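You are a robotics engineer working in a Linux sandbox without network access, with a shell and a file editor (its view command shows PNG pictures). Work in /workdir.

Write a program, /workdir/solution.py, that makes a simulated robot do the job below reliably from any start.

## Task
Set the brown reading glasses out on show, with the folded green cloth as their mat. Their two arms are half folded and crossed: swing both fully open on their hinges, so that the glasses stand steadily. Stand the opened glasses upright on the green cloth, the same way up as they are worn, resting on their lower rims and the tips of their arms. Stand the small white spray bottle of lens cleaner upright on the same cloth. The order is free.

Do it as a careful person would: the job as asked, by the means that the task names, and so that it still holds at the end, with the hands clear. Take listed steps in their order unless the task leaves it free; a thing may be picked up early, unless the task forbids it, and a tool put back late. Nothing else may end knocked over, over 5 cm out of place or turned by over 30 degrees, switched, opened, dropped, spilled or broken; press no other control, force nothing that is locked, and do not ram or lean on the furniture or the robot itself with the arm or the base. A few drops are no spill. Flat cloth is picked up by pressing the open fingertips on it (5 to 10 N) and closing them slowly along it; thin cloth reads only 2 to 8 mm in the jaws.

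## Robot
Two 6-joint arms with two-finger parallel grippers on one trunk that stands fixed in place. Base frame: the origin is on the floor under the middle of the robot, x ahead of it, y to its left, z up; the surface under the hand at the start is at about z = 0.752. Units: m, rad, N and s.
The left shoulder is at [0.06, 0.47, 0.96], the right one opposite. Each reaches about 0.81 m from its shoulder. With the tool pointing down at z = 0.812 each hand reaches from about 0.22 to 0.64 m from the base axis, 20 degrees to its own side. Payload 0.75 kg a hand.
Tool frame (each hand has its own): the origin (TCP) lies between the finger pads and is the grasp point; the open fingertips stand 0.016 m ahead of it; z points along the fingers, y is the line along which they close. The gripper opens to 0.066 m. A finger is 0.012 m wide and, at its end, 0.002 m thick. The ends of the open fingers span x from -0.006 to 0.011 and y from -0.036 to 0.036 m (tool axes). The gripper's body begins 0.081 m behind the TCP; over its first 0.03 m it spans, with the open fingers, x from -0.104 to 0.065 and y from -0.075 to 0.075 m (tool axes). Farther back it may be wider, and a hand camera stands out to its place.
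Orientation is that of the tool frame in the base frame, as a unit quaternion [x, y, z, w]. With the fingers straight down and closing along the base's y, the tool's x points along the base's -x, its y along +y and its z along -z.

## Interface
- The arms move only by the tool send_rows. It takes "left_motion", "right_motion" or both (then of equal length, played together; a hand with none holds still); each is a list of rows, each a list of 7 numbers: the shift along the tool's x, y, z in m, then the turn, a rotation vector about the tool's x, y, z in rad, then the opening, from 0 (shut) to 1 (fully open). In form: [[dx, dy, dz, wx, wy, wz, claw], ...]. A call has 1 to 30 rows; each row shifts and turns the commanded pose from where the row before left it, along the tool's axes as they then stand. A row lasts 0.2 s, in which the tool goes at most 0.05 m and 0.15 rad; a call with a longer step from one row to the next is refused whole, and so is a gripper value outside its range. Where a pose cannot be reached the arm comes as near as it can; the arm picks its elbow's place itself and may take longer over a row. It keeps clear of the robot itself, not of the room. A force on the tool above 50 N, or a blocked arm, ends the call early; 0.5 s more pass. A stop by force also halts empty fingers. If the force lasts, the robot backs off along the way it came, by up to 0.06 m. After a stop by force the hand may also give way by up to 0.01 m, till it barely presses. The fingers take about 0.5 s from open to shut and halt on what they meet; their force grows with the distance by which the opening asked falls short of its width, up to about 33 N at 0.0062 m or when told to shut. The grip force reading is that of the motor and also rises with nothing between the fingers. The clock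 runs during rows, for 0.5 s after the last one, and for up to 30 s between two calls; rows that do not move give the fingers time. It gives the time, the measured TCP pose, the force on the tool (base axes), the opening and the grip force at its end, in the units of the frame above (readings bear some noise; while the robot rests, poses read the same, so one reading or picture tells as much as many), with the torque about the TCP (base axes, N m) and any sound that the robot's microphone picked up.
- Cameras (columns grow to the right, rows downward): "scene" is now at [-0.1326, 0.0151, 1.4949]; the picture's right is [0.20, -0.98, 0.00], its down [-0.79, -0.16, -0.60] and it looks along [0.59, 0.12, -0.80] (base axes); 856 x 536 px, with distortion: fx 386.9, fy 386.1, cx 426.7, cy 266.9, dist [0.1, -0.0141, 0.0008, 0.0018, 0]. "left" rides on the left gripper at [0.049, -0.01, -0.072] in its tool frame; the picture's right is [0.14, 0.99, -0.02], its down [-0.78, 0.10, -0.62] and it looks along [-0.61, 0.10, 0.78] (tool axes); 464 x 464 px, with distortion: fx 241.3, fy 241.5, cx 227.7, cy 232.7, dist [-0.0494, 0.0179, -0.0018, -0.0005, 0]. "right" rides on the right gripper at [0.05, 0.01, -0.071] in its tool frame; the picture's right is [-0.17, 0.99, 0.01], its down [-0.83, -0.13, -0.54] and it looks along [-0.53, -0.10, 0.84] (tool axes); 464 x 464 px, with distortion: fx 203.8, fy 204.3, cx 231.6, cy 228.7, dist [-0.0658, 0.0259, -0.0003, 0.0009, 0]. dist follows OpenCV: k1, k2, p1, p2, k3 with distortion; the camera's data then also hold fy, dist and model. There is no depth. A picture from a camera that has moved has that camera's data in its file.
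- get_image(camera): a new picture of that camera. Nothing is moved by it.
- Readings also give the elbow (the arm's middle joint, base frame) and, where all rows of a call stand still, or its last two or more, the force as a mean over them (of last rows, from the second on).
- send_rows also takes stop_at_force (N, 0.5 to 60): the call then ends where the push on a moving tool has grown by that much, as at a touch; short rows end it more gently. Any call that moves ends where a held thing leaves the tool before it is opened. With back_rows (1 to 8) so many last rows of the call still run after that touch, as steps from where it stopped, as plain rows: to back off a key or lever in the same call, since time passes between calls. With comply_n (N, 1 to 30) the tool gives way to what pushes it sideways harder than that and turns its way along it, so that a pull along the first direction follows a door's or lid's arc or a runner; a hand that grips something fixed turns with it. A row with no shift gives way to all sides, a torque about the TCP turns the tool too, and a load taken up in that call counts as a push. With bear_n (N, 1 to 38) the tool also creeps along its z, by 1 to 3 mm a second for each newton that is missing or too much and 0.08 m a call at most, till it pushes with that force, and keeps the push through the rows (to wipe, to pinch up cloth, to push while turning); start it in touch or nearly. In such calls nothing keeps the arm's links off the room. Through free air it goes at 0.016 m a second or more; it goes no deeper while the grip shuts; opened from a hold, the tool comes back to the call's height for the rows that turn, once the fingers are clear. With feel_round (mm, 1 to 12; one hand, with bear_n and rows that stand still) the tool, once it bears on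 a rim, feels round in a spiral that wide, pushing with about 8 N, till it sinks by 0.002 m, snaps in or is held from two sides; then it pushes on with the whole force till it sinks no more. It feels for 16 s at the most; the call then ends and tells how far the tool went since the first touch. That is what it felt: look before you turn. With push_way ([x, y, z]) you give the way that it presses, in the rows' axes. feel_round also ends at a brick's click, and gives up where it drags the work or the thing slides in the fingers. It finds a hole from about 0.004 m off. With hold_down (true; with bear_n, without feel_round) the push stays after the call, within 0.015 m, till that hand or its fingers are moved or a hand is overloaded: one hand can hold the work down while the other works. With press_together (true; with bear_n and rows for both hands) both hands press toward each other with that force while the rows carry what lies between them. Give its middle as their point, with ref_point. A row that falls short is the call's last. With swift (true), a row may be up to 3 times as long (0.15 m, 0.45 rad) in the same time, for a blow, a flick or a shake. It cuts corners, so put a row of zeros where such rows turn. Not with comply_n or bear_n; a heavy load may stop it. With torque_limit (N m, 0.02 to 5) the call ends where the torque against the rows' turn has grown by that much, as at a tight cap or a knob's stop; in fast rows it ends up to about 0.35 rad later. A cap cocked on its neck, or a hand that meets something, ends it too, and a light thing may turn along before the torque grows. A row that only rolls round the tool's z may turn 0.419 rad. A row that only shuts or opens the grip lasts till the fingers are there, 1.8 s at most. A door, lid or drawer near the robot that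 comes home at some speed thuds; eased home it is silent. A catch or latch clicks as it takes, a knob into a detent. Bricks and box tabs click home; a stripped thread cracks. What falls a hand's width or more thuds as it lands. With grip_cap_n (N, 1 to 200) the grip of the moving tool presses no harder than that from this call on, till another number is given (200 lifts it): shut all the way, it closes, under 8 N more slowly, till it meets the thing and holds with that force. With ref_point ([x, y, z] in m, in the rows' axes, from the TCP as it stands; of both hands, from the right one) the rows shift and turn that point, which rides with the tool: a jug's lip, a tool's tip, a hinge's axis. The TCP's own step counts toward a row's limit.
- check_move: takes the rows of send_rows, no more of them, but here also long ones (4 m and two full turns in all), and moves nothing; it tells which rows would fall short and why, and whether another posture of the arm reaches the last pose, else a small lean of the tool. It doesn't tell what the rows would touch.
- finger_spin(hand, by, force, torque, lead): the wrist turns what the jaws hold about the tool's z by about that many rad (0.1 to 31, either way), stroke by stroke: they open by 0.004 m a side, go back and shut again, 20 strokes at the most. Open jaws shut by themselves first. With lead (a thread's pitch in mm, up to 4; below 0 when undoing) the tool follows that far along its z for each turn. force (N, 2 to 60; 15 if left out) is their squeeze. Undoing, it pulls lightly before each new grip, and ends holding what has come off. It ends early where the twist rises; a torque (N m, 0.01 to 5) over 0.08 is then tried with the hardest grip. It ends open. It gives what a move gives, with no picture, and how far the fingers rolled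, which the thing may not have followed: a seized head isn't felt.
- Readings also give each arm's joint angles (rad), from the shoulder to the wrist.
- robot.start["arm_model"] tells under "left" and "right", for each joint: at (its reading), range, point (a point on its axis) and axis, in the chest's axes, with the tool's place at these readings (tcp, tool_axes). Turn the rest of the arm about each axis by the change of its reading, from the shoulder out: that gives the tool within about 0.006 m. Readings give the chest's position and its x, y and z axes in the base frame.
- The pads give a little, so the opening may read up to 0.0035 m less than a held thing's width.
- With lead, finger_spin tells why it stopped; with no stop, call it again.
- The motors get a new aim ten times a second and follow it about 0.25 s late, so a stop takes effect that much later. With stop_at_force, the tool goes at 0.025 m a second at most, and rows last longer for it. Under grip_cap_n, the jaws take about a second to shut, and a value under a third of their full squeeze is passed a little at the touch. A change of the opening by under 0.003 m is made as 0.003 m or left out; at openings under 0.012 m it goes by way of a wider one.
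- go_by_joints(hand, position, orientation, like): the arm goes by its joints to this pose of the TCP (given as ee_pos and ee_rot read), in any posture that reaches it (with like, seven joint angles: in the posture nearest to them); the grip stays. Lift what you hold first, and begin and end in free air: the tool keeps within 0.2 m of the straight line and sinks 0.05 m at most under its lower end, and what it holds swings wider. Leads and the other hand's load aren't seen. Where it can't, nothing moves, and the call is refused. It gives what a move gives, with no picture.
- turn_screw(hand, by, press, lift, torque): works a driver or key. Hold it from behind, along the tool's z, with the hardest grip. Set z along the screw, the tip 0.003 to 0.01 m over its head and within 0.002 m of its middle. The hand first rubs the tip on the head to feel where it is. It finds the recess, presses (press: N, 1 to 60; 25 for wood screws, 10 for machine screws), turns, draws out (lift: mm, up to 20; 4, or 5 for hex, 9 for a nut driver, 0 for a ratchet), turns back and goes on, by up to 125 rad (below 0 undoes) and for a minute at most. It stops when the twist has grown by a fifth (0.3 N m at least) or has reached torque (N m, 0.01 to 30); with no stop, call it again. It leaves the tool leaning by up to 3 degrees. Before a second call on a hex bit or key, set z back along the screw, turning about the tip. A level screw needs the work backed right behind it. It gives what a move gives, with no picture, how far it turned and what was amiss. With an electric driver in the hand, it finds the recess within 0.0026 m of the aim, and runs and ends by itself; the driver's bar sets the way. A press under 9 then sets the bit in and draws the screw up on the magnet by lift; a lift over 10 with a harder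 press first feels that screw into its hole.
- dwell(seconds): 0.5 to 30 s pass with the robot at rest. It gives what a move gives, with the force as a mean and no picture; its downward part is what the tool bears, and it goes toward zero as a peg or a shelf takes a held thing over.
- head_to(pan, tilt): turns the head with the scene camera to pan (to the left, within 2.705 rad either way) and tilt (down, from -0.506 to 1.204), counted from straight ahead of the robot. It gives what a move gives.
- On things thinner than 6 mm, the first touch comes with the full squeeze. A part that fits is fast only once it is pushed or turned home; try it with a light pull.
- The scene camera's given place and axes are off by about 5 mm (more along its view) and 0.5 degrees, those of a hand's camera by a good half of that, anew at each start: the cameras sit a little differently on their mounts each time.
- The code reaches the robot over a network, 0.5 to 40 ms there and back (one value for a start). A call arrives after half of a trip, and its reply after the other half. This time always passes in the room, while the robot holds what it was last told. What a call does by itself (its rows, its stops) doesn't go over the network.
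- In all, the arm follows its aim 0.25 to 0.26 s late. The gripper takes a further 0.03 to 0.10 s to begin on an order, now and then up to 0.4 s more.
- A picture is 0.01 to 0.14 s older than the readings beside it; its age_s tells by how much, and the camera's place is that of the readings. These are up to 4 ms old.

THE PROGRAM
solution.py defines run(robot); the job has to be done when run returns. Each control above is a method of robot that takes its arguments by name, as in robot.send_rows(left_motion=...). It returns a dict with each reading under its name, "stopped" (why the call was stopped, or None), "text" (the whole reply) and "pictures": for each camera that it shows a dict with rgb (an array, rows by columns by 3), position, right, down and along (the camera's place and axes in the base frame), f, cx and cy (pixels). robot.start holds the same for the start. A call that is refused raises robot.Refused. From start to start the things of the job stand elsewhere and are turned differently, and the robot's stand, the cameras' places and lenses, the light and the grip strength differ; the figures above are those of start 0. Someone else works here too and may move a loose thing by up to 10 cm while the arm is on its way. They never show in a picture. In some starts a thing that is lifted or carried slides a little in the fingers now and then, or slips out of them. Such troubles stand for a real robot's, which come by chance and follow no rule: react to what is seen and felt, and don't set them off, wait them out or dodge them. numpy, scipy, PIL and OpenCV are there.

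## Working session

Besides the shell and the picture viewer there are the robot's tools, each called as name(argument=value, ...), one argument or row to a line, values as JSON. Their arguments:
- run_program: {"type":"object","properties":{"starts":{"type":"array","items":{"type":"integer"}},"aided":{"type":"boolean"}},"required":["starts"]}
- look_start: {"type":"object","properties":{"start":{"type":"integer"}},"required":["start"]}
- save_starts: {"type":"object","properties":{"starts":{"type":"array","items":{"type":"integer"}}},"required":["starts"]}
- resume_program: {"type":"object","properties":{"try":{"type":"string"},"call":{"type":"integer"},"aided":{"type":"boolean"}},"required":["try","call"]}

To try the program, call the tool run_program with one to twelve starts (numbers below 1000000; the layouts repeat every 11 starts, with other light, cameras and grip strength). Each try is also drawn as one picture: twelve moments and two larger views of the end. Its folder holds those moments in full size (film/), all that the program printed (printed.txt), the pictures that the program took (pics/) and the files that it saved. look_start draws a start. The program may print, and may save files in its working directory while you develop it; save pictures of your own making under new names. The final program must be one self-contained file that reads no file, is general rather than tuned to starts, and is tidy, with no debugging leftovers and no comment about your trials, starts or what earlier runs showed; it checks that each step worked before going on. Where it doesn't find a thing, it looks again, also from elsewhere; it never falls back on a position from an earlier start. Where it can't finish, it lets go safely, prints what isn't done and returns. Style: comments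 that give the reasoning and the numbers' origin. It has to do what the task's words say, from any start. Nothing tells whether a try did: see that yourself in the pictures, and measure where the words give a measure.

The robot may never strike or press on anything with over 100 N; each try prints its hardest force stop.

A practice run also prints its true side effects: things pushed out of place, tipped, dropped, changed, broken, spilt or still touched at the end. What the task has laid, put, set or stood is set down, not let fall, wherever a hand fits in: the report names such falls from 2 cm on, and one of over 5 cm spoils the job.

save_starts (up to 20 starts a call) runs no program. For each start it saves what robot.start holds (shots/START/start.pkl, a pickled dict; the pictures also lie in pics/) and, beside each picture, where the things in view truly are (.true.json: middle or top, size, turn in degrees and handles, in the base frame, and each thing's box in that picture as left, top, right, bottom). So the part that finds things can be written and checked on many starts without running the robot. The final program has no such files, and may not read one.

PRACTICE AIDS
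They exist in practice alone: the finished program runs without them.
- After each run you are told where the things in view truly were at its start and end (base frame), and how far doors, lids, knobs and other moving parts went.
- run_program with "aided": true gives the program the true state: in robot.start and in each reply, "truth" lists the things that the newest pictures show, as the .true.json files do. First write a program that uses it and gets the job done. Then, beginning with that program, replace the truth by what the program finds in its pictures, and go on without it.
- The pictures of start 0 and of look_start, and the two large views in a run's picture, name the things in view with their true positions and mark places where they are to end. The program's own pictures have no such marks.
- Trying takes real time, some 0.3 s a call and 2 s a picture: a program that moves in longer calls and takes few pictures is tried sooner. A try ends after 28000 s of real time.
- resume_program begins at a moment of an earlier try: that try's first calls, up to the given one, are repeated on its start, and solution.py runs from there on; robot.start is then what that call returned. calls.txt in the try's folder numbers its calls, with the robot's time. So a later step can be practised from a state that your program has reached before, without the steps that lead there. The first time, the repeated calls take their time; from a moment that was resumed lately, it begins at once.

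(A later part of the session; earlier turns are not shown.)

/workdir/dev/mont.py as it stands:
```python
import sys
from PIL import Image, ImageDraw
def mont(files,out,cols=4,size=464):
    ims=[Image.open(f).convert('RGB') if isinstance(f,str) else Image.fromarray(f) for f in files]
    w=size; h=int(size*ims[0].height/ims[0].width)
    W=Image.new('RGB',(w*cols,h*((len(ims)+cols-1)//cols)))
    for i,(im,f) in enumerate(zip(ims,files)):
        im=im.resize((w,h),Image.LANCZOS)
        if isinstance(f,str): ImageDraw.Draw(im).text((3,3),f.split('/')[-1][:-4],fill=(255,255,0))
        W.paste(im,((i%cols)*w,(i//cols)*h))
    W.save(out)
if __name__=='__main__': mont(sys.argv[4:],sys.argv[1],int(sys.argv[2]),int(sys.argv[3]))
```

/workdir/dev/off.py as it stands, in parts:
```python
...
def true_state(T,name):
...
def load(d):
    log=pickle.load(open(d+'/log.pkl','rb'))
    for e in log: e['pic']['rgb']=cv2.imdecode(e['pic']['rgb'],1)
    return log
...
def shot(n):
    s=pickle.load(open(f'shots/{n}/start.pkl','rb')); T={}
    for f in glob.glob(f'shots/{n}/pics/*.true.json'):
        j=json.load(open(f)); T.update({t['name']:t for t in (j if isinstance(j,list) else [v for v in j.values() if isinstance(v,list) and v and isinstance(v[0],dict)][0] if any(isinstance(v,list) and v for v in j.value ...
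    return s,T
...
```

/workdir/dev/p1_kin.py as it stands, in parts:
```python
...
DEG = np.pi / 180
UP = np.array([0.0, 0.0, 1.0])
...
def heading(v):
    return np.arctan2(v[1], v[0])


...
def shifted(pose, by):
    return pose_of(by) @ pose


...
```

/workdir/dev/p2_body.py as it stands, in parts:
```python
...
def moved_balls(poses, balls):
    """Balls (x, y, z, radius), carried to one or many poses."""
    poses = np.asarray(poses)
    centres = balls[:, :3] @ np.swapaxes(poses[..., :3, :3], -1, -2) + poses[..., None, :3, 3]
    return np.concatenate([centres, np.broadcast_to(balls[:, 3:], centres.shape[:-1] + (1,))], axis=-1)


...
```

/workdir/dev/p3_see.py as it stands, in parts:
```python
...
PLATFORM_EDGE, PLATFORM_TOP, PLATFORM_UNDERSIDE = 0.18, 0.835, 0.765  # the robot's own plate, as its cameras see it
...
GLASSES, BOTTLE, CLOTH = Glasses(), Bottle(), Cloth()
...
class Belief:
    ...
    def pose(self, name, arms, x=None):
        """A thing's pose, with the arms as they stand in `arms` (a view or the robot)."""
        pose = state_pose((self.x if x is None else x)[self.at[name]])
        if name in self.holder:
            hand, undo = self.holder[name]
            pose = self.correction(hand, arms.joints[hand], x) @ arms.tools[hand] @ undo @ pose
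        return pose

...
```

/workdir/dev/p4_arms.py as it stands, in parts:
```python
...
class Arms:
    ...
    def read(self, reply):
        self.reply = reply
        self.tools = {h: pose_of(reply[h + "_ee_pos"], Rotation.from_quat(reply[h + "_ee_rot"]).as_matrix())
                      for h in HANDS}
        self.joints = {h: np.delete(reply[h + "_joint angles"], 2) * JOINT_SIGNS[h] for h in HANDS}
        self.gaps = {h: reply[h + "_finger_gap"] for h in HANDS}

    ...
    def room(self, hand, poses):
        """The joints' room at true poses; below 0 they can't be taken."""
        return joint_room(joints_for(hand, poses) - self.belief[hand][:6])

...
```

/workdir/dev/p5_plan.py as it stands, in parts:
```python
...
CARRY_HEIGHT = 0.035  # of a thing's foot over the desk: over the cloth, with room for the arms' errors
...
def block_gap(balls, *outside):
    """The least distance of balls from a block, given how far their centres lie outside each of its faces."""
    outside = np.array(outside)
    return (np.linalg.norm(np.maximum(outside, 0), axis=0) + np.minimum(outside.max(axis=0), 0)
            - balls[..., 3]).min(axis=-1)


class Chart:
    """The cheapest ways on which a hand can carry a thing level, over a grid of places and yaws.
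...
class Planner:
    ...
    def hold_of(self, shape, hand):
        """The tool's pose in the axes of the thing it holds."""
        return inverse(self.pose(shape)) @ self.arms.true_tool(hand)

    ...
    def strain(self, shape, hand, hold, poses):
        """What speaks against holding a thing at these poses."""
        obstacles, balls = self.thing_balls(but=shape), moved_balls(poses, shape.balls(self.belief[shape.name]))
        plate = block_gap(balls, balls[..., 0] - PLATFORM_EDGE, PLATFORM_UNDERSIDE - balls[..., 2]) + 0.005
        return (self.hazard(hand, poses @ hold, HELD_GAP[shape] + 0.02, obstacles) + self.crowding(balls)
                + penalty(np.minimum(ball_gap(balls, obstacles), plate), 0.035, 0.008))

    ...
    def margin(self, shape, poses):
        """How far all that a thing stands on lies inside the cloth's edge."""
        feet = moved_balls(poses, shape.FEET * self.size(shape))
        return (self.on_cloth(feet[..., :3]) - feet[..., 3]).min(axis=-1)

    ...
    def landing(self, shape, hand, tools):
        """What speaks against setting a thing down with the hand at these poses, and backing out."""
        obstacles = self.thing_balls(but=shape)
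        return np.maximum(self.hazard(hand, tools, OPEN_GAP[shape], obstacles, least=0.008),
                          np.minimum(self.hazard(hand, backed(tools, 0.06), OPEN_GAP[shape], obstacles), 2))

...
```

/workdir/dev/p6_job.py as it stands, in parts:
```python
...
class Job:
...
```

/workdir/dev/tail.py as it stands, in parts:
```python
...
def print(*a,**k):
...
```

```bash
cd /workdir && cat dev/p1_kin.py dev/p2_body.py dev/p4_arms.py; cat dev/t32.py; cat dev/tail.py
```

```text
"""Open the reading glasses and stand them, with the spray bottle, on the green cloth."""
import contextlib
import copy
import itertools

import cv2
import numpy as np
from scipy.linalg import block_diag
from scipy.sparse import csr_matrix
from scipy.sparse.csgraph import dijkstra
from scipy.spatial import cKDTree
from scipy.spatial.transform import Rotation

# ---------------------------------------------------------------- geometry
# Poses are 4 x 4 matrices in the base frame; lengths are in m, angles in rad.

DEG = np.pi / 180
UP = np.array([0.0, 0.0, 1.0])


def unit(v):
    v = np.asarray(v, float)
    return v / (np.linalg.norm(v, axis=-1, keepdims=True) + 1e-12)


def wrap(angle):
    return (angle + np.pi) % (2 * np.pi) - np.pi


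def heading(v):
    return np.arctan2(v[1], v[0])


def rot_x(a):
    c, s = np.cos(a), np.sin(a)
    return np.array([[1, 0, 0], [0, c, -s], [0, s, c]])


def rot_y(a):
    c, s = np.cos(a), np.sin(a)
    return np.array([[c, 0, s], [0, 1, 0], [-s, 0, c]])


def rot_z(a):
    c, s = np.cos(a), np.sin(a)
    return np.array([[c, -s, 0], [s, c, 0], [0, 0, 1]])


def rot_of(vector):
    return cv2.Rodrigues(np.array(vector, float))[0]


def vector_of(rot):
    return Rotation.from_matrix(rot).as_rotvec()


def pose_of(place=(0, 0, 0), rot=None):
    pose = np.eye(4)
    pose[:3, 3] = place
    if rot is not None:
        pose[:3, :3] = rot
    return pose


def nudge(six):
    """The pose for a shift and a rotation vector."""
    return pose_of(six[:3], rot_of(six[3:6]))


def inverse(pose):
    return pose_of(-pose[:3, :3].T @ pose[:3, 3], pose[:3, :3].T)


def apply(pose, points):
    return np.asarray(points) @ pose[:3, :3].T + pose[:3, 3]


def shifted(pose, by):
    return pose_of(by) @ pose


def backed(pose, distance):
    """The tool drawn back along its fingers."""
    return pose @ pose_of([0, 0, -distance])


def line(start, end, step=0.02, turn=0.1):
    """Poses along the straight way from start (left out) to end."""
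    shift, spin = end[:3, 3] - start[:3, 3], vector_of(end[:3, :3] @ start[:3, :3].T)
    count = int(max(np.linalg.norm(shift) / step, np.linalg.norm(spin) / turn)) + 1
    return [pose_of(start[:3, 3] + shift * t, rot_of(spin * t) @ start[:3, :3])
            for t in np.arange(1, count + 1) / count]


def grid_of(*values):
    return np.array(list(itertools.product(*values)))


def leaning(way, lean, roll=0.0):
    """Tool axes with the fingers leaning from straight down toward the heading `way`.

    At roll 0 the hand's camera is on the underside."""
    return rot_z(way) @ rot_y(np.pi - lean) @ rot_z(roll)


# ---------------------------------------------------------------- the arms' build
# Lengths and ranges are those of robot.start["arm_model"]. The left arm counts its
# three rolling joints the other way round; with those signs undone both arms are alike.

HANDS = ("left", "right")
OTHER = {"left": "right", "right": "left"}
SHOULDER = {"left": np.array([0.06, 0.47, 0.96]), "right": np.array([0.06, -0.47, 0.96])}
JOINT_SIGNS = {"left": np.array([-1, 1, 1, -1, 1, -1]), "right": np.ones(6)}
UPPER_ARM, FOREARM, WRIST_TO_TCP, ELBOW_CRANK = 0.3058, 0.3, 0.1998, 0.1959
FULL_GAP = 0.066
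REACH = 0.78  # from the shoulder, with elbow and wrist still a little bent
# The joints' ranges less a margin. The waist keeps the arm ahead of the head's mast. The elbow stays
# short of full stretch and the wrist stays bent one way, because rows fall short in the singular postures.
JOINT_LOW = np.array([-1.7, -1.0, 0.55, -2.3, 0.25, -2.93])
JOINT_HIGH = np.array([1.7, 1.19, 2.7, 2.3, 2.1, 2.93])


def links(hand, q):
    """Elbow, wrist and tool pose at the joint angles q."""
    waist = rot_z(q[0])
    elbow = SHOULDER[hand] + waist @ rot_y(q[1] + ELBOW_CRANK)[:, 2] * UPPER_ARM
    forearm = waist @ rot_y(q[1] + q[2])
    wrist = elbow + forearm[:, 2] * FOREARM
    tool = forearm @ rot_z(q[3]) @ rot_y(q[4]) @ rot_z(q[5])
    return elbow, wrist, pose_of(wrist + tool[:, 2] * WRIST_TO_TCP, tool)


def tool_at(hand, q):
    return links(hand, q)[2]


def joints_for(hand, poses):
    """Joint angles for one or many tool poses, elbow up. Out of reach, the elbow comes out stretched."""
    poses = np.asarray(poses)
    x, y, z = np.moveaxis(poses[..., :3, 3] - WRIST_TO_TCP * poses[..., :3, 2] - SHOULDER[hand], -1, 0)
    span, slope, waist = np.sqrt(x * x + y * y + z * z), np.arctan2(np.hypot(x, y), z), np.arctan2(y, x)
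    excess = UPPER_ARM ** 2 - FOREARM ** 2
    upper = slope - np.arccos(np.clip((span ** 2 + excess) / (2 * UPPER_ARM * span), -1, 1))
    fore = slope + np.arccos(np.clip((span ** 2 - excess) / (2 * FOREARM * span), -1, 1))
    cw, sw, cf, sf = np.cos(waist), np.sin(waist), np.cos(fore), np.sin(fore)
    forearm_axes = np.array([[cw * cf, sw * cf, -sf], [-sw, cw, 0 * cw], [cw * sf, sw * sf, cf]])
    m = np.einsum("ij...,...jk->ik...", forearm_axes, poses[..., :3, :3])
    return np.stack([waist, upper - ELBOW_CRANK, fore - upper + ELBOW_CRANK, np.arctan2(m[1, 2], m[0, 2]),
                     np.arctan2(np.hypot(m[0, 2], m[1, 2]), m[2, 2]), np.arctan2(m[2, 1], -m[2, 0])], axis=-1)


def joint_room(q):
    """How far the tightest joint is from the end of its allowed range."""
    return np.minimum(q - JOINT_LOW, JOINT_HIGH - q).min(axis=-1)


def finger_corners(gap):
    """Corners of the two wedge-shaped fingers in tool axes, as the hand cameras show them."""
    sections = [(0.017, -0.007, 0.008, 0.003), (-0.055, -0.023, 0.023, 0.033)]  # z, x, x, thickness
    return [np.array([[x, side * (gap / 2 + y), z] for z, low, high, thick in sections
                      for x in (low, high) for y in (0, thick)]) for side in (1, -1)]


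def moved_balls(poses, balls):
    """Balls (x, y, z, radius), carried to one or many poses."""
    poses = np.asarray(poses)
    centres = balls[:, :3] @ np.swapaxes(poses[..., :3, :3], -1, -2) + poses[..., None, :3, 3]
    return np.concatenate([centres, np.broadcast_to(balls[:, 3:], centres.shape[:-1] + (1,))], axis=-1)


def hand_balls(poses, gap):
    """Balls that cover a hand: fingers, rail, camera, bracket and wrist."""
    balls = [[0, side * (gap / 2 + y), z, r] for y, z, r in
             ((0.001, 0.007, 0.009), (0.003, -0.02, 0.017), (0.008, -0.055, 0.026)) for side in (1, -1)]
    balls += [[0, side * y, z, r] for y, z, r in ((0.058, -0.095, 0.025), (0.023, -0.1, 0.033)) for side in (1, -1)]
    balls += [[0.052, 0, -0.085, 0.018], [-0.08, 0, -0.11, 0.034], [-0.045, 0, -0.135, 0.025],
              [0, 0, -0.15, 0.042], [0, 0, -0.2, 0.045]]
    return moved_balls(poses, np.array(balls))


FINGER_BALLS = 6  # the first so many of the balls are the fingers'


def arm_balls(hand, poses, gap):
    """Balls that cover a hand and its forearm."""
    poses = np.asarray(poses)
    q = joints_for(hand, poses)
    waist, fore = q[..., 0], q[..., 1] + q[..., 2]
    along = np.stack([np.cos(waist) * np.sin(fore), np.sin(waist) * np.sin(fore), np.cos(fore), 0 * fore], axis=-1)
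    balls = hand_balls(poses, gap)
    return np.concatenate([balls, balls[..., -1:, :] - along[..., None, :] * np.linspace(0.06, FOREARM, 5)[:, None]],
                          axis=-2)


def ball_gap(a, b):
    """The least distance between two sets of balls (or between many pairs of sets)."""
    a, b = a[..., :, None, :], b[..., None, :, :]
    return (np.linalg.norm(a[..., :3] - b[..., :3], axis=-1) - a[..., 3] - b[..., 3]).min(axis=(-1, -2), initial=1.0)


# ---------------------------------------------------------------- moving

class Setback(Exception):
    """A step did not work out; the job looks at how things stand and goes on from there."""


# Friction leaves each joint short of its command by about this much (from the readings).
DEAD_BAND = np.array([0.0025, 0.019, 0.007, 0.003, 0.003, 0.003])
MOST_LEAD = DEAD_BAND + 0.012  # allows for more friction, yet presses only lightly on whatever blocks a hand


class Arms:
    """Moves the hands to true poses, making up for the believed offsets and for friction."""

    def __init__(self, robot):
        self.robot = robot
        self.read(robot.start)
        self.belief = Belief(self.joints)
        self.aim = {hand: self.reading(hand) for hand in HANDS}  # the joint angles that the motors strive for
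        self.opening = {hand: FULL_GAP for hand in HANDS}
        # How each hand's camera sits, and what it sees past its open fingers.
        self.cameras = {hand: View(hand, robot.start["pictures"][hand], self.joints, self.tools, self.opening)
                        for hand in HANDS}
        self.sights = {hand: self.cameras[hand].clear_sight() for hand in HANDS}

    def read(self, reply):
        self.reply = reply
        self.tools = {h: pose_of(reply[h + "_ee_pos"], Rotation.from_quat(reply[h + "_ee_rot"]).as_matrix())
                      for h in HANDS}
        self.joints = {h: np.delete(reply[h + "_joint angles"], 2) * JOINT_SIGNS[h] for h in HANDS}
        self.gaps = {h: reply[h + "_finger_gap"] for h in HANDS}

    def reading(self, hand):
        """The joint angles that go with the tool's pose as it is read."""
        return joints_for(hand, self.tools[hand])

    def true_joints(self, hand):
        return self.belief.true_joints(hand, self.joints[hand])

    def true_tool(self, hand):
        return self.belief.correction(hand, self.joints[hand]) @ self.tools[hand]

    def room(self, hand, poses):
        """The joints' room at true poses; below 0 they can't be taken."""
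        return joint_room(joints_for(hand, poses) - self.belief[hand][:6])

    def picture(self, camera):
        picture = self.robot.get_image(camera=camera)["pictures"][camera]
        view = View(camera, picture, self.joints, self.tools, self.gaps)
        self.belief.begin(view)
        return view

    def turn_head(self, pan, tilt):
        self.read(self.robot.head_to(pan=pan, tilt=tilt))

    def send(self, hand, rows, **options):
        """Play rows that lead to the hand's aim, and check that it got there."""
        goal, slack = tool_at(hand, self.aim[hand]), 0.045  # well over what lead, sag and pressing account for
        for first in range(0, len(rows), 30):
            try:
                self.read(self.robot.send_rows(**{hand + "_motion": rows[first:first + 30]}, **options))
            except self.robot.Refused as refusal:
                self.aim[hand] = self.reading(hand)
                raise Setback(f"a move was refused: {refusal}") from refusal
            if self.reply["stopped"] or self.met_limit():  # the remaining rows are void
                self.aim[hand], slack = self.reading(hand), 0.02
                break
        if self.reply["stopped"]:
            raise Setback(f"the {hand} hand was stopped: {self.reply['stopped']}")
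        miss = inverse(self.tools[hand]) @ goal
        if np.linalg.norm(miss[:3, 3]) > slack or np.linalg.norm(vector_of(miss[:3, :3])) > 0.2:
            raise Setback(f"the {hand} hand fell short of its aim")

    def met_limit(self):
        return "out of reach" in self.reply["text"]

    def rows_to(self, hand, aim):
        """Rows that take a hand's command on to these joint angles."""
        start = tool_at(hand, self.aim[hand])
        poses = line(start, tool_at(hand, aim), 0.048, 0.145)  # just within a row's limits
        steps = [inverse(a) @ b for a, b in zip([start] + poses, poses)]
        self.aim[hand] = aim
        return [[*step[:3, 3].tolist(), *vector_of(step[:3, :3]).tolist(), self.opening[hand] / FULL_GAP] for step in steps]

    def play(self, hand, path, opening=None):
        """Go through these true joint angles, each joint's command leading it by its dead band."""
        if opening is not None:
            self.opening[hand] = opening
        start = resting = self.reading(hand)
        lead, rows = np.clip(self.aim[hand] - start, -MOST_LEAD, MOST_LEAD), []
        for true in path:
            q = 2 * true - self.belief.true_joints(hand, true)
            way = np.sign(q - resting) * (abs(q - resting) > 0.002)
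            # A joint that goes on a little the same way keeps the lead that it has shown to need.
            needed = np.where(abs(q - start) < 0.03, np.maximum(way * lead, DEAD_BAND), DEAD_BAND)
            lead, resting = np.where(way, way * needed, lead), np.where(way, q, resting)
            rows += self.rows_to(hand, resting + lead)
        self.send(hand, rows)
        lag = resting - self.reading(hand)
        if abs(resting - start)[:3].max() > 0.15 and abs(lag).max() < 0.03 and not self.met_limit():
            self.aim[hand] -= lag  # after a long move, a small lag is a change of sag and not a strain in the joints

    def ease(self, hand):
        """Take back the lead, under which a hand would creep on by some millimetres."""
        lead = np.clip(self.aim[hand] - self.reading(hand), -DEAD_BAND, DEAD_BAND)
        self.send(hand, self.rows_to(hand, self.aim[hand] - lead))

    def follow(self, hand, poses, opening=None):
        self.play(hand, joints_for(hand, poses), opening)

    def straight(self, hand, pose, step=0.015, opening=None, within=None):
        """Go straight to a pose; with `within`, correct until the fingers are that near to it."""
        self.follow(hand, line(self.true_tool(hand), pose, step), opening)
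        for _ in range(3 if within else 0):
            if np.linalg.norm((self.true_tool(hand) - pose)[:3, 3]) > within:
                self.follow(hand, [pose, pose])

    def grip(self, hand, openings, **options):
        """Take the fingers through these openings, one to a row."""
        self.opening[hand] = float(openings[-1])
        self.send(hand, [[0.0] * 6 + [float(gap) / FULL_GAP] for gap in openings], **options)

import sys; A=sys.argv[1:]; sys.argv=['x','lib','0']; exec(open('dev/sim.py').read())
f=Planner.to_cloth
def g(P,shape,hand,hold,start):
    r=f(P,shape,hand,hold,start)
    if log[-1][0]=='c' and np.isfinite(r[0]):
        c,i=r[1],r[2]; goals,costs=P.goals(shape); way=np.array(c.way_to(i))
        print(shape.name,hand,'total',r[0],'goal',costs[i],'landing',P.landing(shape,hand,goals[i]@hold),'way',c.costs[i],'end',c.strain[i],'hold z',hold[:3,2])
        for w in way[::4]:
            p=w@inverse(hold); b=arm_balls(hand,w,.02); print('   ',p[:3,3],round(heading(p[:3,0])/DEG),f'{float(c.strain_at(p)):.2f} crowd {P.crowding(b):.2f} room {P.arms.room(hand,w):.2f}')
    return r
Planner.to_cloth=g
setup(int(A[0]),int(A[1]) if len(A)>1 else None)
for _ in range(9):
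    if J.next_step(): break
print(log)


# ======== development hooks (not part of the final program)
import pickle as _pk, time as _time, traceback as _tb
def _true_state(T,name):
    if name=='glasses':
        l,r=T['reading glasses left temple'],T['reading glasses right temple']
        a,b=np.array(l['pivot']),np.array(r['pivot']); D=np.linalg.norm(a-b); X=unit(a-b); Z=np.array(l['axis']); Z=unit(Z-X*(Z@X))
        R=np.c_[X,np.cross(Z,X),Z]@rot_x(1.4*DEG)
        return np.r_[pose_state(pose_of((a+b)/2-R@[0,-.3,.231]*D,R),np.zeros(6)),D,l['now']*DEG,r['now']*DEG]
    if name=='bottle':
        b=T['spray bottle']; return np.r_[b['centre'][:2],b['foot_top_z'][0],0,0,b['tilt']*DEG,max(b['size'])/.083]
    c=T['folded cleaning cloth']; k=np.array(c['corners'])[:,:2]; e1=(k[1]-k[0]+k[2]-k[3])/2; e2=(k[2]-k[1]+k[3]-k[0])/2
    if np.linalg.norm(e1)>np.linalg.norm(e2): e1,e2=e2,e1
    s=(np.linalg.norm(e1)+np.linalg.norm(e2))/(.1486+.167)
    return np.r_[k.mean(0),c['centre'][2]-.01*s,heading(e1),0,0,s]
import builtins as _b
_trace=None; _sb=[]
def print(*a,**k):
    global _trace
    if 'file' in k: return _b.print(*a,**k)
    if _trace is None: _trace=open('trace.txt','w')
    _b.print(*a,file=_trace,flush=True); t=str(a[0])
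    if '!!' in t: a=(t,str(a[1])[:260])
    if t.startswith('Setb'):
        _sb.append(1)
        if len(_sb)>5: return
    if not t.startswith((' ','#')) or '!!' in t: _b.print(*([f'@{_spy.n}'] if t.startswith('Setb') else []),*a)
def _f(v,n=1): return '['+' '.join(f'{a:.{n}f}' for a in np.ravel(v))+']'
def _fs(d,n=0):
    d=np.array(d); return _f(np.r_[d[:3]*1e3,wrap(d[3:6])/DEG,d[6]*(1e3 if len(d)>7 else 100),d[7:]/DEG],n)
class _Spy:
    def __init__(s,r): s.r=r; s.start=r.start; s.Refused=r.Refused; s.last=r.start; s.log=[]; s.cmd={}; s.lead=[]; s.truth={}; s.n=0; s.calls=open('moves.txt','w')
    def __getattr__(s,k):
        def call(**kw):
            s.n+=1; rep=getattr(s.r,k)(**kw)
            if k=='get_image':
                s.truth={t['name']:t for t in rep.get('truth') or []}; c=kw['camera']; B=_job.belief
                s.log.append(dict(cam=c,n=s.n,pic=dict(rep['pictures'][c]),truth=s.truth,belief=(B.x.copy(),B.cov.copy(),dict(B.at),dict(B.holder)),read={k:v for k,v in s.last.items() if k not in('pictures','text','truth')}))
            elif 'left_ee_pos' in rep:
                s.last=rep
                extra=[l for l in rep['text'].split('\n') if not l.startswith(('left_','right_','time_s','chest','head','left joints','right joints','stops so far'))]  
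                if extra: print(f'#{s.n} !!',extra)
                for h in HANDS:
                    T=lambda r:pose_of(r[h+'_ee_pos'],Rotation.from_quat(r[h+'_ee_rot']).as_matrix()); c=s.cmd.setdefault(h,T(s.start))
                    for row in kw.get(h+'_motion',[]): c=c@pose_of(row[:3],rot_of(row[3:6]))
                    s.cmd[h]=T(rep) if rep['stopped'] else c
                    if h+'_motion' in kw: s.lead.append((s.n,h,joints_for(h,c),joints_for(h,T(rep))))
                    if h+'_motion' in kw: print(s.n,rep['time_s'],h,len(kw[h+'_motion']),rep[h+'_ee_pos'],rep[h+'_joint angles'],'F',rep[h+'_wrist_force'],'gap',rep[h+'_finger_gap'],rep[h+'_grasp_force'],'other',rep[OTHER[h]+'_finger_gap'],file=s.calls,flush=True)
            return rep
        return call
def _wrap(cls,name,after=None):
    f=getattr(cls,name,None)
    if f is None: return
    def g(self,*a,**k):
        if after is None: print(f"#{_spy.n} t={_spy.last['time_s']:.0f} {name}",*[getattr(x,'name',x) for x in a if isinstance(x,(str,int,np.integer,Shape))])
        r=f(self,*a,**k)
        if after: after(self,a,r)
        return r
    setattr(cls,name,g)
def _acc(B,a,r):
    sh,v=a[0],a[1]; st=np.r_[pose_state(B.pose(sh.name,v),np.zeros(6)),B[sh.name][6:]]; o='      ok '+_fs(st)
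    try:
        t=_true_state(_spy.truth,sh.name); d=st-t
        if sh is CLOTH: d[3]=wrap(2*d[3])/2
        if sh is BOTTLE:
            T=_spy.truth; P=state_pose(st); d[3:6]=0; d[:3]=apply(P,UP*.0415*st[6])-T['spray bottle']['centre']; d[5]=t[5]
            if 'spray cap' in T: d[4]=np.arccos(min(1,P[:3,2]@unit(np.subtract(T['spray cap']['centre'],T['spray bottle']['centre']))))
        o+=' err '+_fs(d,1)+(' fold '+_f(t[7:]/DEG) if sh is GLASSES else '')
    except KeyError: pass
    print(o)
def _mat(B,a,f):
    print(f"   #{_spy.n} {a[1].camera[0]}:{a[0].name} sup {f.support():.2f} seen {f.share_seen():.2f} sur {f.surprise:.1f} L{f.likeness:.2f}",_f([f.support(p) for p in np.unique(f.parts)],2),'gaps',_f([a[1].gaps[h]*1e3 for h in HANDS]))
    _spy.log[-1].setdefault('fits',[]).append((a[0].name,f.state,B.eye(a[1]))); _spy.log[-1].setdefault('before',[]).append((B.x.copy(),B.cov.astype('float64'),dict(B.at),dict(B.holder)))
_wrap(Belief,'accept',_acc); _wrap(Belief,'match',_mat)
_wrap(Lookout,'search',lambda s,a,r: print(f'   #{_spy.n} search',a[0].name,a[1].camera,[f'{f.merit():.2f}/{f.support():.2f}@'+_f(f.state[:2],2)+'L'*int(f.state[5]>1) for f in r[:3]]))
_wrap(Planner,'to_push',lambda s,a,r: print('   push',a[1],f'{r[0]:.2f}',*([] if r[2] is None else [_f(r[1].poses[r[2]][:3,3],2),round(heading(r[1].poses[r[2]][:3,0])/DEG),'z',_f(r[3][:,2],2),'x',_f(r[3][:,0],2),r[4]])))
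_wrap(Planner,'to_cloth',lambda s,a,r: print('   cloth',a[1],f'{r[0]:.2f}',_f(a[2][:3,2],2),f'h{r[1].poses[-2][2,3]-s.desk:.3f}'))
_wrap(Planner,'choose_grasp',lambda s,a,r: print('   grasp',r[0],'z',_f(r[1][:3,2],2),'x',_f(r[1][:3,0],2)))
for _n in ('pick_up','open_arm','stand_on_cloth','put_down','free_hands','set_aside','let_go'): _wrap(Job,_n)
_wrap(Lookout,'find')
def run(robot):
    global _spy,_job
    _spy=_Spy(robot); t=_time.process_time()
    try: _job=Job(_spy); _job.run()
    except Exception: print(_tb.format_exc()[-900:])
    try:
        _spy.get_image(camera='scene'); T=_spy.truth; g,c,b=[_true_state(T,n) for n in ('glasses','cloth','bottle')]
        if np.cos(c[3]-_job.belief['cloth'][3])<0: c[3]+=np.pi
        _job.belief.x[_job.belief.at['cloth']]=c
        print('TRUE feet',_f(_job.planner.on_cloth(apply(state_pose(g),GLASSES.FEET[:,:3]*g[6]))*1e3,0),'z',round((g[2]-c[2])*1e3),'tilt',_f(g[4:6]/DEG,0),'fold',_f(g[7:]/DEG),'bottle tilt',round(b[5]/DEG),'in',round(_job.planner.on_cloth(b[:3])*1e3))
    except Exception: pass
    print('cpu',round(_time.process_time()-t),'desk',round(_job.planner.desk,4),*[_f(_job.belief[h][:6]/DEG) for h in HANDS])
    for e in _spy.log: e['pic']['rgb']=cv2.imencode('.png',e['pic']['rgb'])[1]
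    _pk.dump(_spy.lead,open('lead.pkl','wb')); _pk.dump(_spy.log,open('log.pkl','wb'))
```

```bash
cd /workdir && ls runs/038_start223; cat dev/sim.py | head -150
```

```text
calls.txt
film
film.png
lead.pkl
log.pkl
moves.txt
pics
printed.txt
solution.py
trace.txt
# kinematic dry run of the job on saved starts: sim.py [v] [rSEED] starts... (or half index h0/h1)
exec(open('dev/off.py').read()); np.set_printoptions(precision=2); import builtins
args=sys.argv[1:]; V='v' in args; seed=[int(a[1:]) for a in args if a[0]=='r']
N=[int(a) for a in args if a.isdigit()]
if not N:
    seen=set()
    for n in SHOTS:
        k=tuple((true_state(shot(n)[1],'cloth')[:2]*50).round())
        if k not in seen: seen.add(k); N.append(n)
    N=N[int([a for a in args if a[0]=='h'][0][1])::2]
class R: Refused=Exception
class F:
    likeness=1
    def share_seen(s,p=None): return 1
def play(A,hand,path,opening=None):
    if opening is not None: A.opening[hand]=A.gaps[hand]=opening
    P=J.planner; tools=np.array([tool_at(hand,q) for q in path]); b=arm_balls(hand,tools,A.gaps[hand]); x,y,z,r=np.moveaxis(b,-1,0)
    S['rows']+=len(path); note('plate',block_gap(b,x-PLATFORM_EDGE,z-PLATFORM_TOP).min()); note('arms',ball_gap(b,P.arm_now(OTHER[hand])).min()); note('room',joint_room(np.array(path)).min())
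    if V and joint_room(np.array(path)).min()<-.001:
        import traceback; print('  ',hand,[f.name for f in traceback.extract_stack()[-5:-1]],np.array(path)[joint_room(np.array(path)).argmin()],joint_room(np.array(path)).argmin(),len(path))
    for sh in (GLASSES,BOTTLE):
        if A.belief.holder.get(sh.name,[0])[0]==hand: b=np.concatenate([b,moved_balls(tools@inverse(P.hold_of(sh,hand)),sh.balls(A.belief[sh.name]))],axis=1)
    for t in CL:
        l=abs((b[...,:3]-t['centre'])@rot_z(t['yaw']*DEG))-np.array(t['size'])/2; note('clutter',block_gap(b,*np.moveaxis(l,-1,0)).min(),t['name'][:5])
    A.reply={'text':''}; A.joints=dict(A.joints); A.tools=dict(A.tools); A.joints[hand]=np.array(path[-1]); A.tools[hand]=tools[-1]
def note(k,v,w=''):
    if v<S.get(k,(9,))[0]: S[k]=(v,(log or [''])[-1]+w)
def grip(A,hand,o,**k): A.opening[hand]=A.gaps[hand]=float(o[-1])
Arms.play=play; Arms.grip=grip; Arms.picture=lambda A,c:1; Lookout.see=lambda *a,**k:F(); Lookout.misses=lambda *a:False; Job.holds_body=lambda *a:True; Job.feel_bottle=Arms.ease=lambda *a:None
Job.props_bottle=lambda *a:False
def wrapf(name,tag):
    f=getattr(Job,name)
    def g(s,*a,**k):
        log.append(tag(*a)); r=f(s,*a,**k)
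        if name=='open_arm':
            if r: s.belief.reset('glasses',0,.01,6+a[0])
            else: log[-1]+='x'
        if name=='pick_up': log[-1]+=r[0]
        return r
    setattr(Job,name,g)
wrapf('pick_up',lambda sh,*a:sh.name[0].upper()); wrapf('open_arm',lambda p,*a:f'o{p}'); wrapf('set_aside',lambda *a:'aside'); wrapf('stand_on_cloth',lambda *a:'c')
for nm in('to_push','to_cloth'):
    def mk(f):
        def g(s,*a):
            r=f(s,*a)
            if log[-1][0] in 'oc': log[-1]+=f'({r[0]:.1f})'
            return r
        return g
    setattr(Planner,nm,mk(getattr(Planner,nm)))
def setup(n,sd=None):
    global J,S,log,CL
    s,T=shot(n); R.start=s; J=Job(R); B=J.belief; S={'rows':0}; log=[]; B.cov*=1e-6
    for h in HANDS: J.arms.tools[h]=tool_at(h,J.arms.joints[h])
    CL=[t for k,t in T.items() if 'size' in t and 'yaw' in t and not any(w in k for w in('reading','spray','cloth','cord'))]
    for sh in THINGS: t=true_state(T,sh.name); B.reset(sh.name,t,np.full(len(t),1e-4))
    B.reset('desk',[B['bottle'][2]],[1e-5]); J.lookout.lost.clear()
    for sh in(GLASSES,BOTTLE): J.planner.found_at[sh]=J.lookout.middle(sh)[:2]
    if sd is not None and sd>=100:
        rng=np.random.default_rng(sd*1000+n); P=J.planner; g,c=P.goals(GLASSES); B.x[B.at['glasses']]=np.r_[pose_state(g[rng.choice(np.where(c<.5)[0])],np.zeros(6)),B['glasses'][6],0,0]; b0=B['bottle']
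        for _ in range(999):
            p=b0[:2]+(B['cloth'][:2]-b0[:2])*rng.uniform(.1,1.1)+rng.normal(0,.04,2); B.x[B.at['bottle']]=np.r_[p,b0[2]+.016*b0[6],rng.uniform(-3.14,3.14),0,np.pi/2,b0[6]]; b=P.thing_balls(but=GLASSES); oc=P.on_cloth(b[:,:3])
            if oc[:3].min()>0: B.x[B.at['bottle'][2]]+=.011
            if (oc[:3].min()>0 or oc.max()<-.02) and b[:,0].min()>.22 and ball_gap(b,P.thing_balls(but=BOTTLE))>0: break
    elif sd is not None:
        rng=np.random.default_rng(sd*1000+n); sh=(GLASSES,BOTTLE,GLASSES)[sd%3]; x0=B.x.copy()
        for _ in range(99):
            B.x=x0.copy(); a=rng.uniform(0,7); B.x[B.at[sh.name][[0,1,3]]]+=np.r_[rng.uniform(.03,.1)*np.r_[np.cos(a),np.sin(a)],rng.uniform(-.6,.6)]
            b=J.planner.thing_balls(but=(BOTTLE if sh is GLASSES else GLASSES))
            if ball_gap(b,J.planner.thing_balls(but=sh))>.03 and all(block_gap(b,*(abs((b[:,:3]-t['centre'])@rot_z(t['yaw']*DEG))-np.array(t['size'])/2).T)>.02 for t in CL) and min(np.linalg.norm((B[sh.name][:2]-SHOULDER[h][:2])) for h in HANDS)<.69: break
        else: B.x=x0
if 'lib' not in args:
  for n in N:
   for sd in seed or [None]:
    setup(n,sd); t0=time.time(); end='STUCK'
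    for _ in range(9):
        try:
            if J.next_step(): end='ok'; break
        except Setback as e: end='SETBACK '+str(e); break
    warn=[f'{k} {S[k][0]*1e3:.0f}@{S[k][1]}' for k,l in(('plate',.008),('arms',.005),('clutter',.012),('room',-.001)) if S.get(k,(9,))[0]<l]
    if V or warn or end!='ok' or len(log)>10: print(n,*([] if sd is None else [f'r{sd}']),end,*log[:15],'|',*warn,flush=True)
```

```bash
cd /workdir && cat dev/off.py; cat > dev/t33.py <<'EOF'
# breakdown of to_cloth at a logged picture: t33.py RUN CALL
exec(open('dev/off.py').read()); np.set_printoptions(precision=3,suppress=True,linewidth=200)
import pickle,glob
run_,n=sys.argv[1],int(sys.argv[2]); d=glob.glob(f'runs/{run_}*')[0]; st=int(d.split('start')[1])
log=pickle.load(open(d+'/log.pkl','rb')); e=[e for e in log if e['n']<=n][-1]
class R: Refused=Exception
R.start=shot(st)[0]; J=Job(R); B=J.belief; P=J.planner
B.x,B.cov,B.at,B.holder=e['belief']; J.arms.read(dict(e['read'],text=''))
T=shot(st)[1]
for sh in (GLASSES,BOTTLE): P.found_at[sh]=true_state(T,sh.name)[:2]
print('desk',P.desk,'cloth',B['cloth'],'glasses',B['glasses'],PLATFORM_EDGE,PLATFORM_TOP,PLATFORM_UNDERSIDE)
hand=B.holder['glasses'][0]; hold=P.hold_of(GLASSES,hand)
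goals,costs=P.goals(GLASSES); land=P.landing(GLASSES,hand,goals@hold)
up=shifted(goals,UP*(CARRY_HEIGHT-CLOTH.TOP)); ch=Chart(P,GLASSES,hand,hold,P.pose(GLASSES),up)
balls=moved_balls(up,GLASSES.balls(B['glasses'])); plate=block_gap(balls, balls[..., 0] - PLATFORM_EDGE, PLATFORM_UNDERSIDE - balls[..., 2])
for i in range(len(goals)):
    if costs[i]<5: print(i,round(heading(goals[i,:3,0])/DEG),goals[i,:2,3],f'goal {costs[i]:.1f} margin {P.margin(GLASSES,goals[i])*1e3:.1f} land {land[i]:.1f} room {J.arms.room(hand,goals[i]@hold):.2f} strain {ch.strain[i]:.1f} way {ch.costs[i]:.1f} plate {plate[i]*1e3:.0f}')
EOF
python dev/t33.py 038_start223 85
```

```text
import sys,pickle,glob,time,os; sys.path.insert(0,'dev')
from mont import mont
for f in ('p1_kin','p2_body','p3_see','p4_arms','p5_plan','p6_job'):
    if os.path.exists(f'dev/{f}.py'): exec(compile(open(f'dev/{f}.py').read(),f'dev/{f}.py','exec'))
np.set_printoptions(precision=1,suppress=True,linewidth=200)
def mkview(e):
    r=e['read']
    return View(e['cam'],e['pic'],{h:np.delete(r[h+'_joint angles'],2)*JOINT_SIGNS[h] for h in HANDS},{h:pose_of(r[h+'_ee_pos'],Rotation.from_quat(r[h+'_ee_rot']).as_matrix()) for h in HANDS},{h:r[h+'_finger_gap'] for h in HANDS})
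def true_state(T,name):
    if name=='glasses':
        l,r=T['reading glasses left temple'],T['reading glasses right temple']
        a,b=np.array(l['pivot']),np.array(r['pivot']); D=(np.linalg.norm(a-b)+T['reading glasses']['size'][0]*.954)/2; X=unit(a-b); Z=np.array(l['axis']); Z=unit(Z-X*(Z@X))
        R=np.c_[X,np.cross(Z,X),Z]@rot_x(1.4*DEG)
        return np.r_[pose_state(pose_of((a+b)/2-R@[0,-.3,.231]*D,R),np.zeros(6)),D,l['now']*DEG,r['now']*DEG]
    if name=='bottle':
        b=T['spray bottle']; return np.r_[b['centre'][:2],b['foot_top_z'][0],0,0,0,b['size'][2]/.083]
    c=T['folded cleaning cloth']; k=np.array(c['corners'])[:,:2]; e1=(k[1]-k[0]+k[2]-k[3])/2; e2=(k[2]-k[1]+k[3]-k[0])/2
    if np.linalg.norm(e1)>np.linalg.norm(e2): e1,e2=e2,e1
    s=(np.linalg.norm(e1)+np.linalg.norm(e2))/(.1486+.167)
    return np.r_[k.mean(0),c['centre'][2]-.01*s,heading(e1),0,0,s]
def fmt(d): 
    d=np.array(d); d[3:6]=wrap(d[3:6]); return np.r_[d[:3]*1e3,d[3:6]/DEG,d[6]*(1e3 if len(d)>7 else 100),d[7:]/DEG]
def overlay(view,eye,items,crop=None,size=360):
    im=(255*(view.rgb/255.)**.7).astype('uint8'); im[view.clear==0]=im[view.clear==0]//2+np.uint8([0,0,60]); Z=3
    im=cv2.resize(im,None,fx=Z,fy=Z,interpolation=cv2.INTER_CUBIC); allp=[]
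    for shape,st,col in items:
        o=shape.outline(apply(inverse(state_pose(st)),eye[:3,3])/st[6]); px=view.pixels(apply(inverse(eye),shape.placed(st[None],o[0],o[2])[0])); allp.append(px)
        rad=max(1,int(np.ptp(px,axis=0).max()/70+.5))
        for u in np.clip(px,-9,2000): cv2.circle(im,tuple(int(a) for a in np.round(u*Z+1)),min(rad,3),col,-1)
    p=np.clip(np.vstack(allp),0,[view.width,view.height])*Z; c=(p.min(0)+p.max(0))/2; h=max(np.ptp(p,axis=0).max()*.62,40) if crop is None else crop*Z
    return cv2.resize(cv2.getRectSubPix(im,(int(2*h),int(2*h)),tuple(map(float,c))),(size,size),interpolation=cv2.INTER_AREA)
SH={'glasses':GLASSES,'bottle':BOTTLE,'cloth':CLOTH}
def load(d):
    log=pickle.load(open(d+'/log.pkl','rb'))
    for e in log: e['pic']['rgb']=cv2.imdecode(e['pic']['rgb'],1)
    return log
def belief_of(e):
    B=Belief(); B.x,B.cov,B.at,B.holder=[a.copy() for a in e['belief']]; return B
def _mounts(read,log):
    out={}
    for h in HANDS:
        src=[(x['read'],x['pic']) for x in log or [] if x['cam']==h]
        if not src: s=pickle.load(open('shots/0/start.pkl','rb')); src=[(s,s['pictures'][h])]
        r,p=src[0]; T=lambda r:pose_of(r[h+'_ee_pos'],Rotation.from_quat(r[h+'_ee_rot']).as_matrix()); M=T(read)@inverse(T(r)); p=dict(p)
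        p['position']=apply(M,np.array(p['position']))
        for k in('right','down','along'): p[k]=M[:3,:3]@p[k]
        out[h]=p
    return out
def state_at(d,n):
    log=load('runs/'+d); e=[x for x in log if x['n']>=n][0]; J=job_of(e,log); T=[x['truth'] for x in log]
    for sh,k in((GLASSES,'reading glasses'),(BOTTLE,'spray bottle')):
        B=belief_of([x for x in log if sh.name in x['belief'][2]][1]); J.planner.found_at[sh]=apply(state_pose(B[sh.name]),sh.MIDDLE*B[sh.name][6])[:2]
    return J
def job_of(e,log=None):
    class R: pass
    r=R(); r.start=dict(e['read']); r.start['pictures']=_mounts(e['read'],log); r.Refused=Exception
    J=Job(r); J.belief.restore(belief_of(e)); return J
import json
def shot(n):
    s=pickle.load(open(f'shots/{n}/start.pkl','rb')); T={}
    for f in glob.glob(f'shots/{n}/pics/*.true.json'):
        j=json.load(open(f)); T.update({t['name']:t for t in (j if isinstance(j,list) else [v for v in j.values() if isinstance(v,list) and v and isinstance(v[0],dict)][0] if any(isinstance(v,list) and v for v in j.values()) else [])})
    return s,T
SHOTS=sorted((int(os.path.basename(d)) for d in glob.glob('shots/*') if os.path.exists(d+'/start.pkl')),key=lambda n:(n%11,n))
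desk 0.7036382756814185 cloth [0.24  0.241 0.702 7.247 0.005 0.001 0.951] glasses [ 0.373 -0.004  0.711  7.984  0.055  0.042  0.126  0.184  0.003] 0.18 0.835 0.765
0 55 [0.245 0.225] goal 2.3 margin 2.3 land 2.3 room 0.48 strain inf way inf plate -1
1 60 [0.25 0.23] goal 3.4 margin 0.2 land 4.3 room 0.45 strain inf way inf plate 1
15 130 [0.264 0.251] goal 4.7 margin -2.6 land inf room -0.55 strain inf way inf plate 8
16 135 [0.263 0.251] goal 3.4 margin 0.0 land inf room -0.70 strain inf way inf plate 8
17 140 [0.26  0.252] goal 1.9 margin 3.1 land inf room -0.85 strain inf way inf plate 8
18 145 [0.25  0.258] goal 0.0 margin 6.9 land inf room -0.68 strain inf way inf plate 2
19 150 [0.247 0.262] goal 1.6 margin 3.7 land inf room -0.55 strain inf way inf plate 1
20 155 [0.241 0.267] goal 3.3 margin 0.2 land inf room -0.41 strain inf way inf plate -0
21 160 [0.241 0.268] goal 4.7 margin -2.5 land inf room -0.28 strain inf way inf plate 0
35 -130 [0.212 0.253] goal 4.4 margin -1.9 land inf room 0.30 strain inf way inf plate -16
36 -125 [0.211 0.25 ] goal 2.5 margin 1.9 land inf room 0.31 strain inf way inf plate -16
37 -120 [0.206 0.239] goal 3.0 margin 0.9 land inf room 0.30 strain inf way inf plate -16
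38 -115 [0.2   0.233] goal 4.7 margin -2.5 land inf room 0.30 strain inf way inf plate -16
51 -50 [0.212 0.231] goal 5.0 margin -3.0 land inf room 0.51 strain inf way inf plate -16
52 -45 [0.215 0.23 ] goal 3.7 margin -0.5 land inf room 0.50 strain inf way inf plate -16
53 -40 [0.216 0.23 ] goal 2.0 margin 2.8 land inf room 0.50 strain inf way inf plate -16
54 -35 [0.219 0.229] goal 0.2 margin 6.4 land inf room 0.50 strain inf way inf plate -15
55 -30 [0.23  0.222] goal 1.5 margin 3.9 land inf room 0.47 strain inf way inf plate -13
56 -25 [0.236 0.217] goal 3.1 margin 0.6 land 0.3 room 0.46 strain inf way inf plate -13
57 -20 [0.245 0.21 ] goal 4.5 margin -2.1 land 0.0 room 0.44 strain inf way inf plate -4
71 50 [0.239 0.215] goal 4.0 margin -1.1 land 0.8 room 0.50 strain inf way inf plate -2
```

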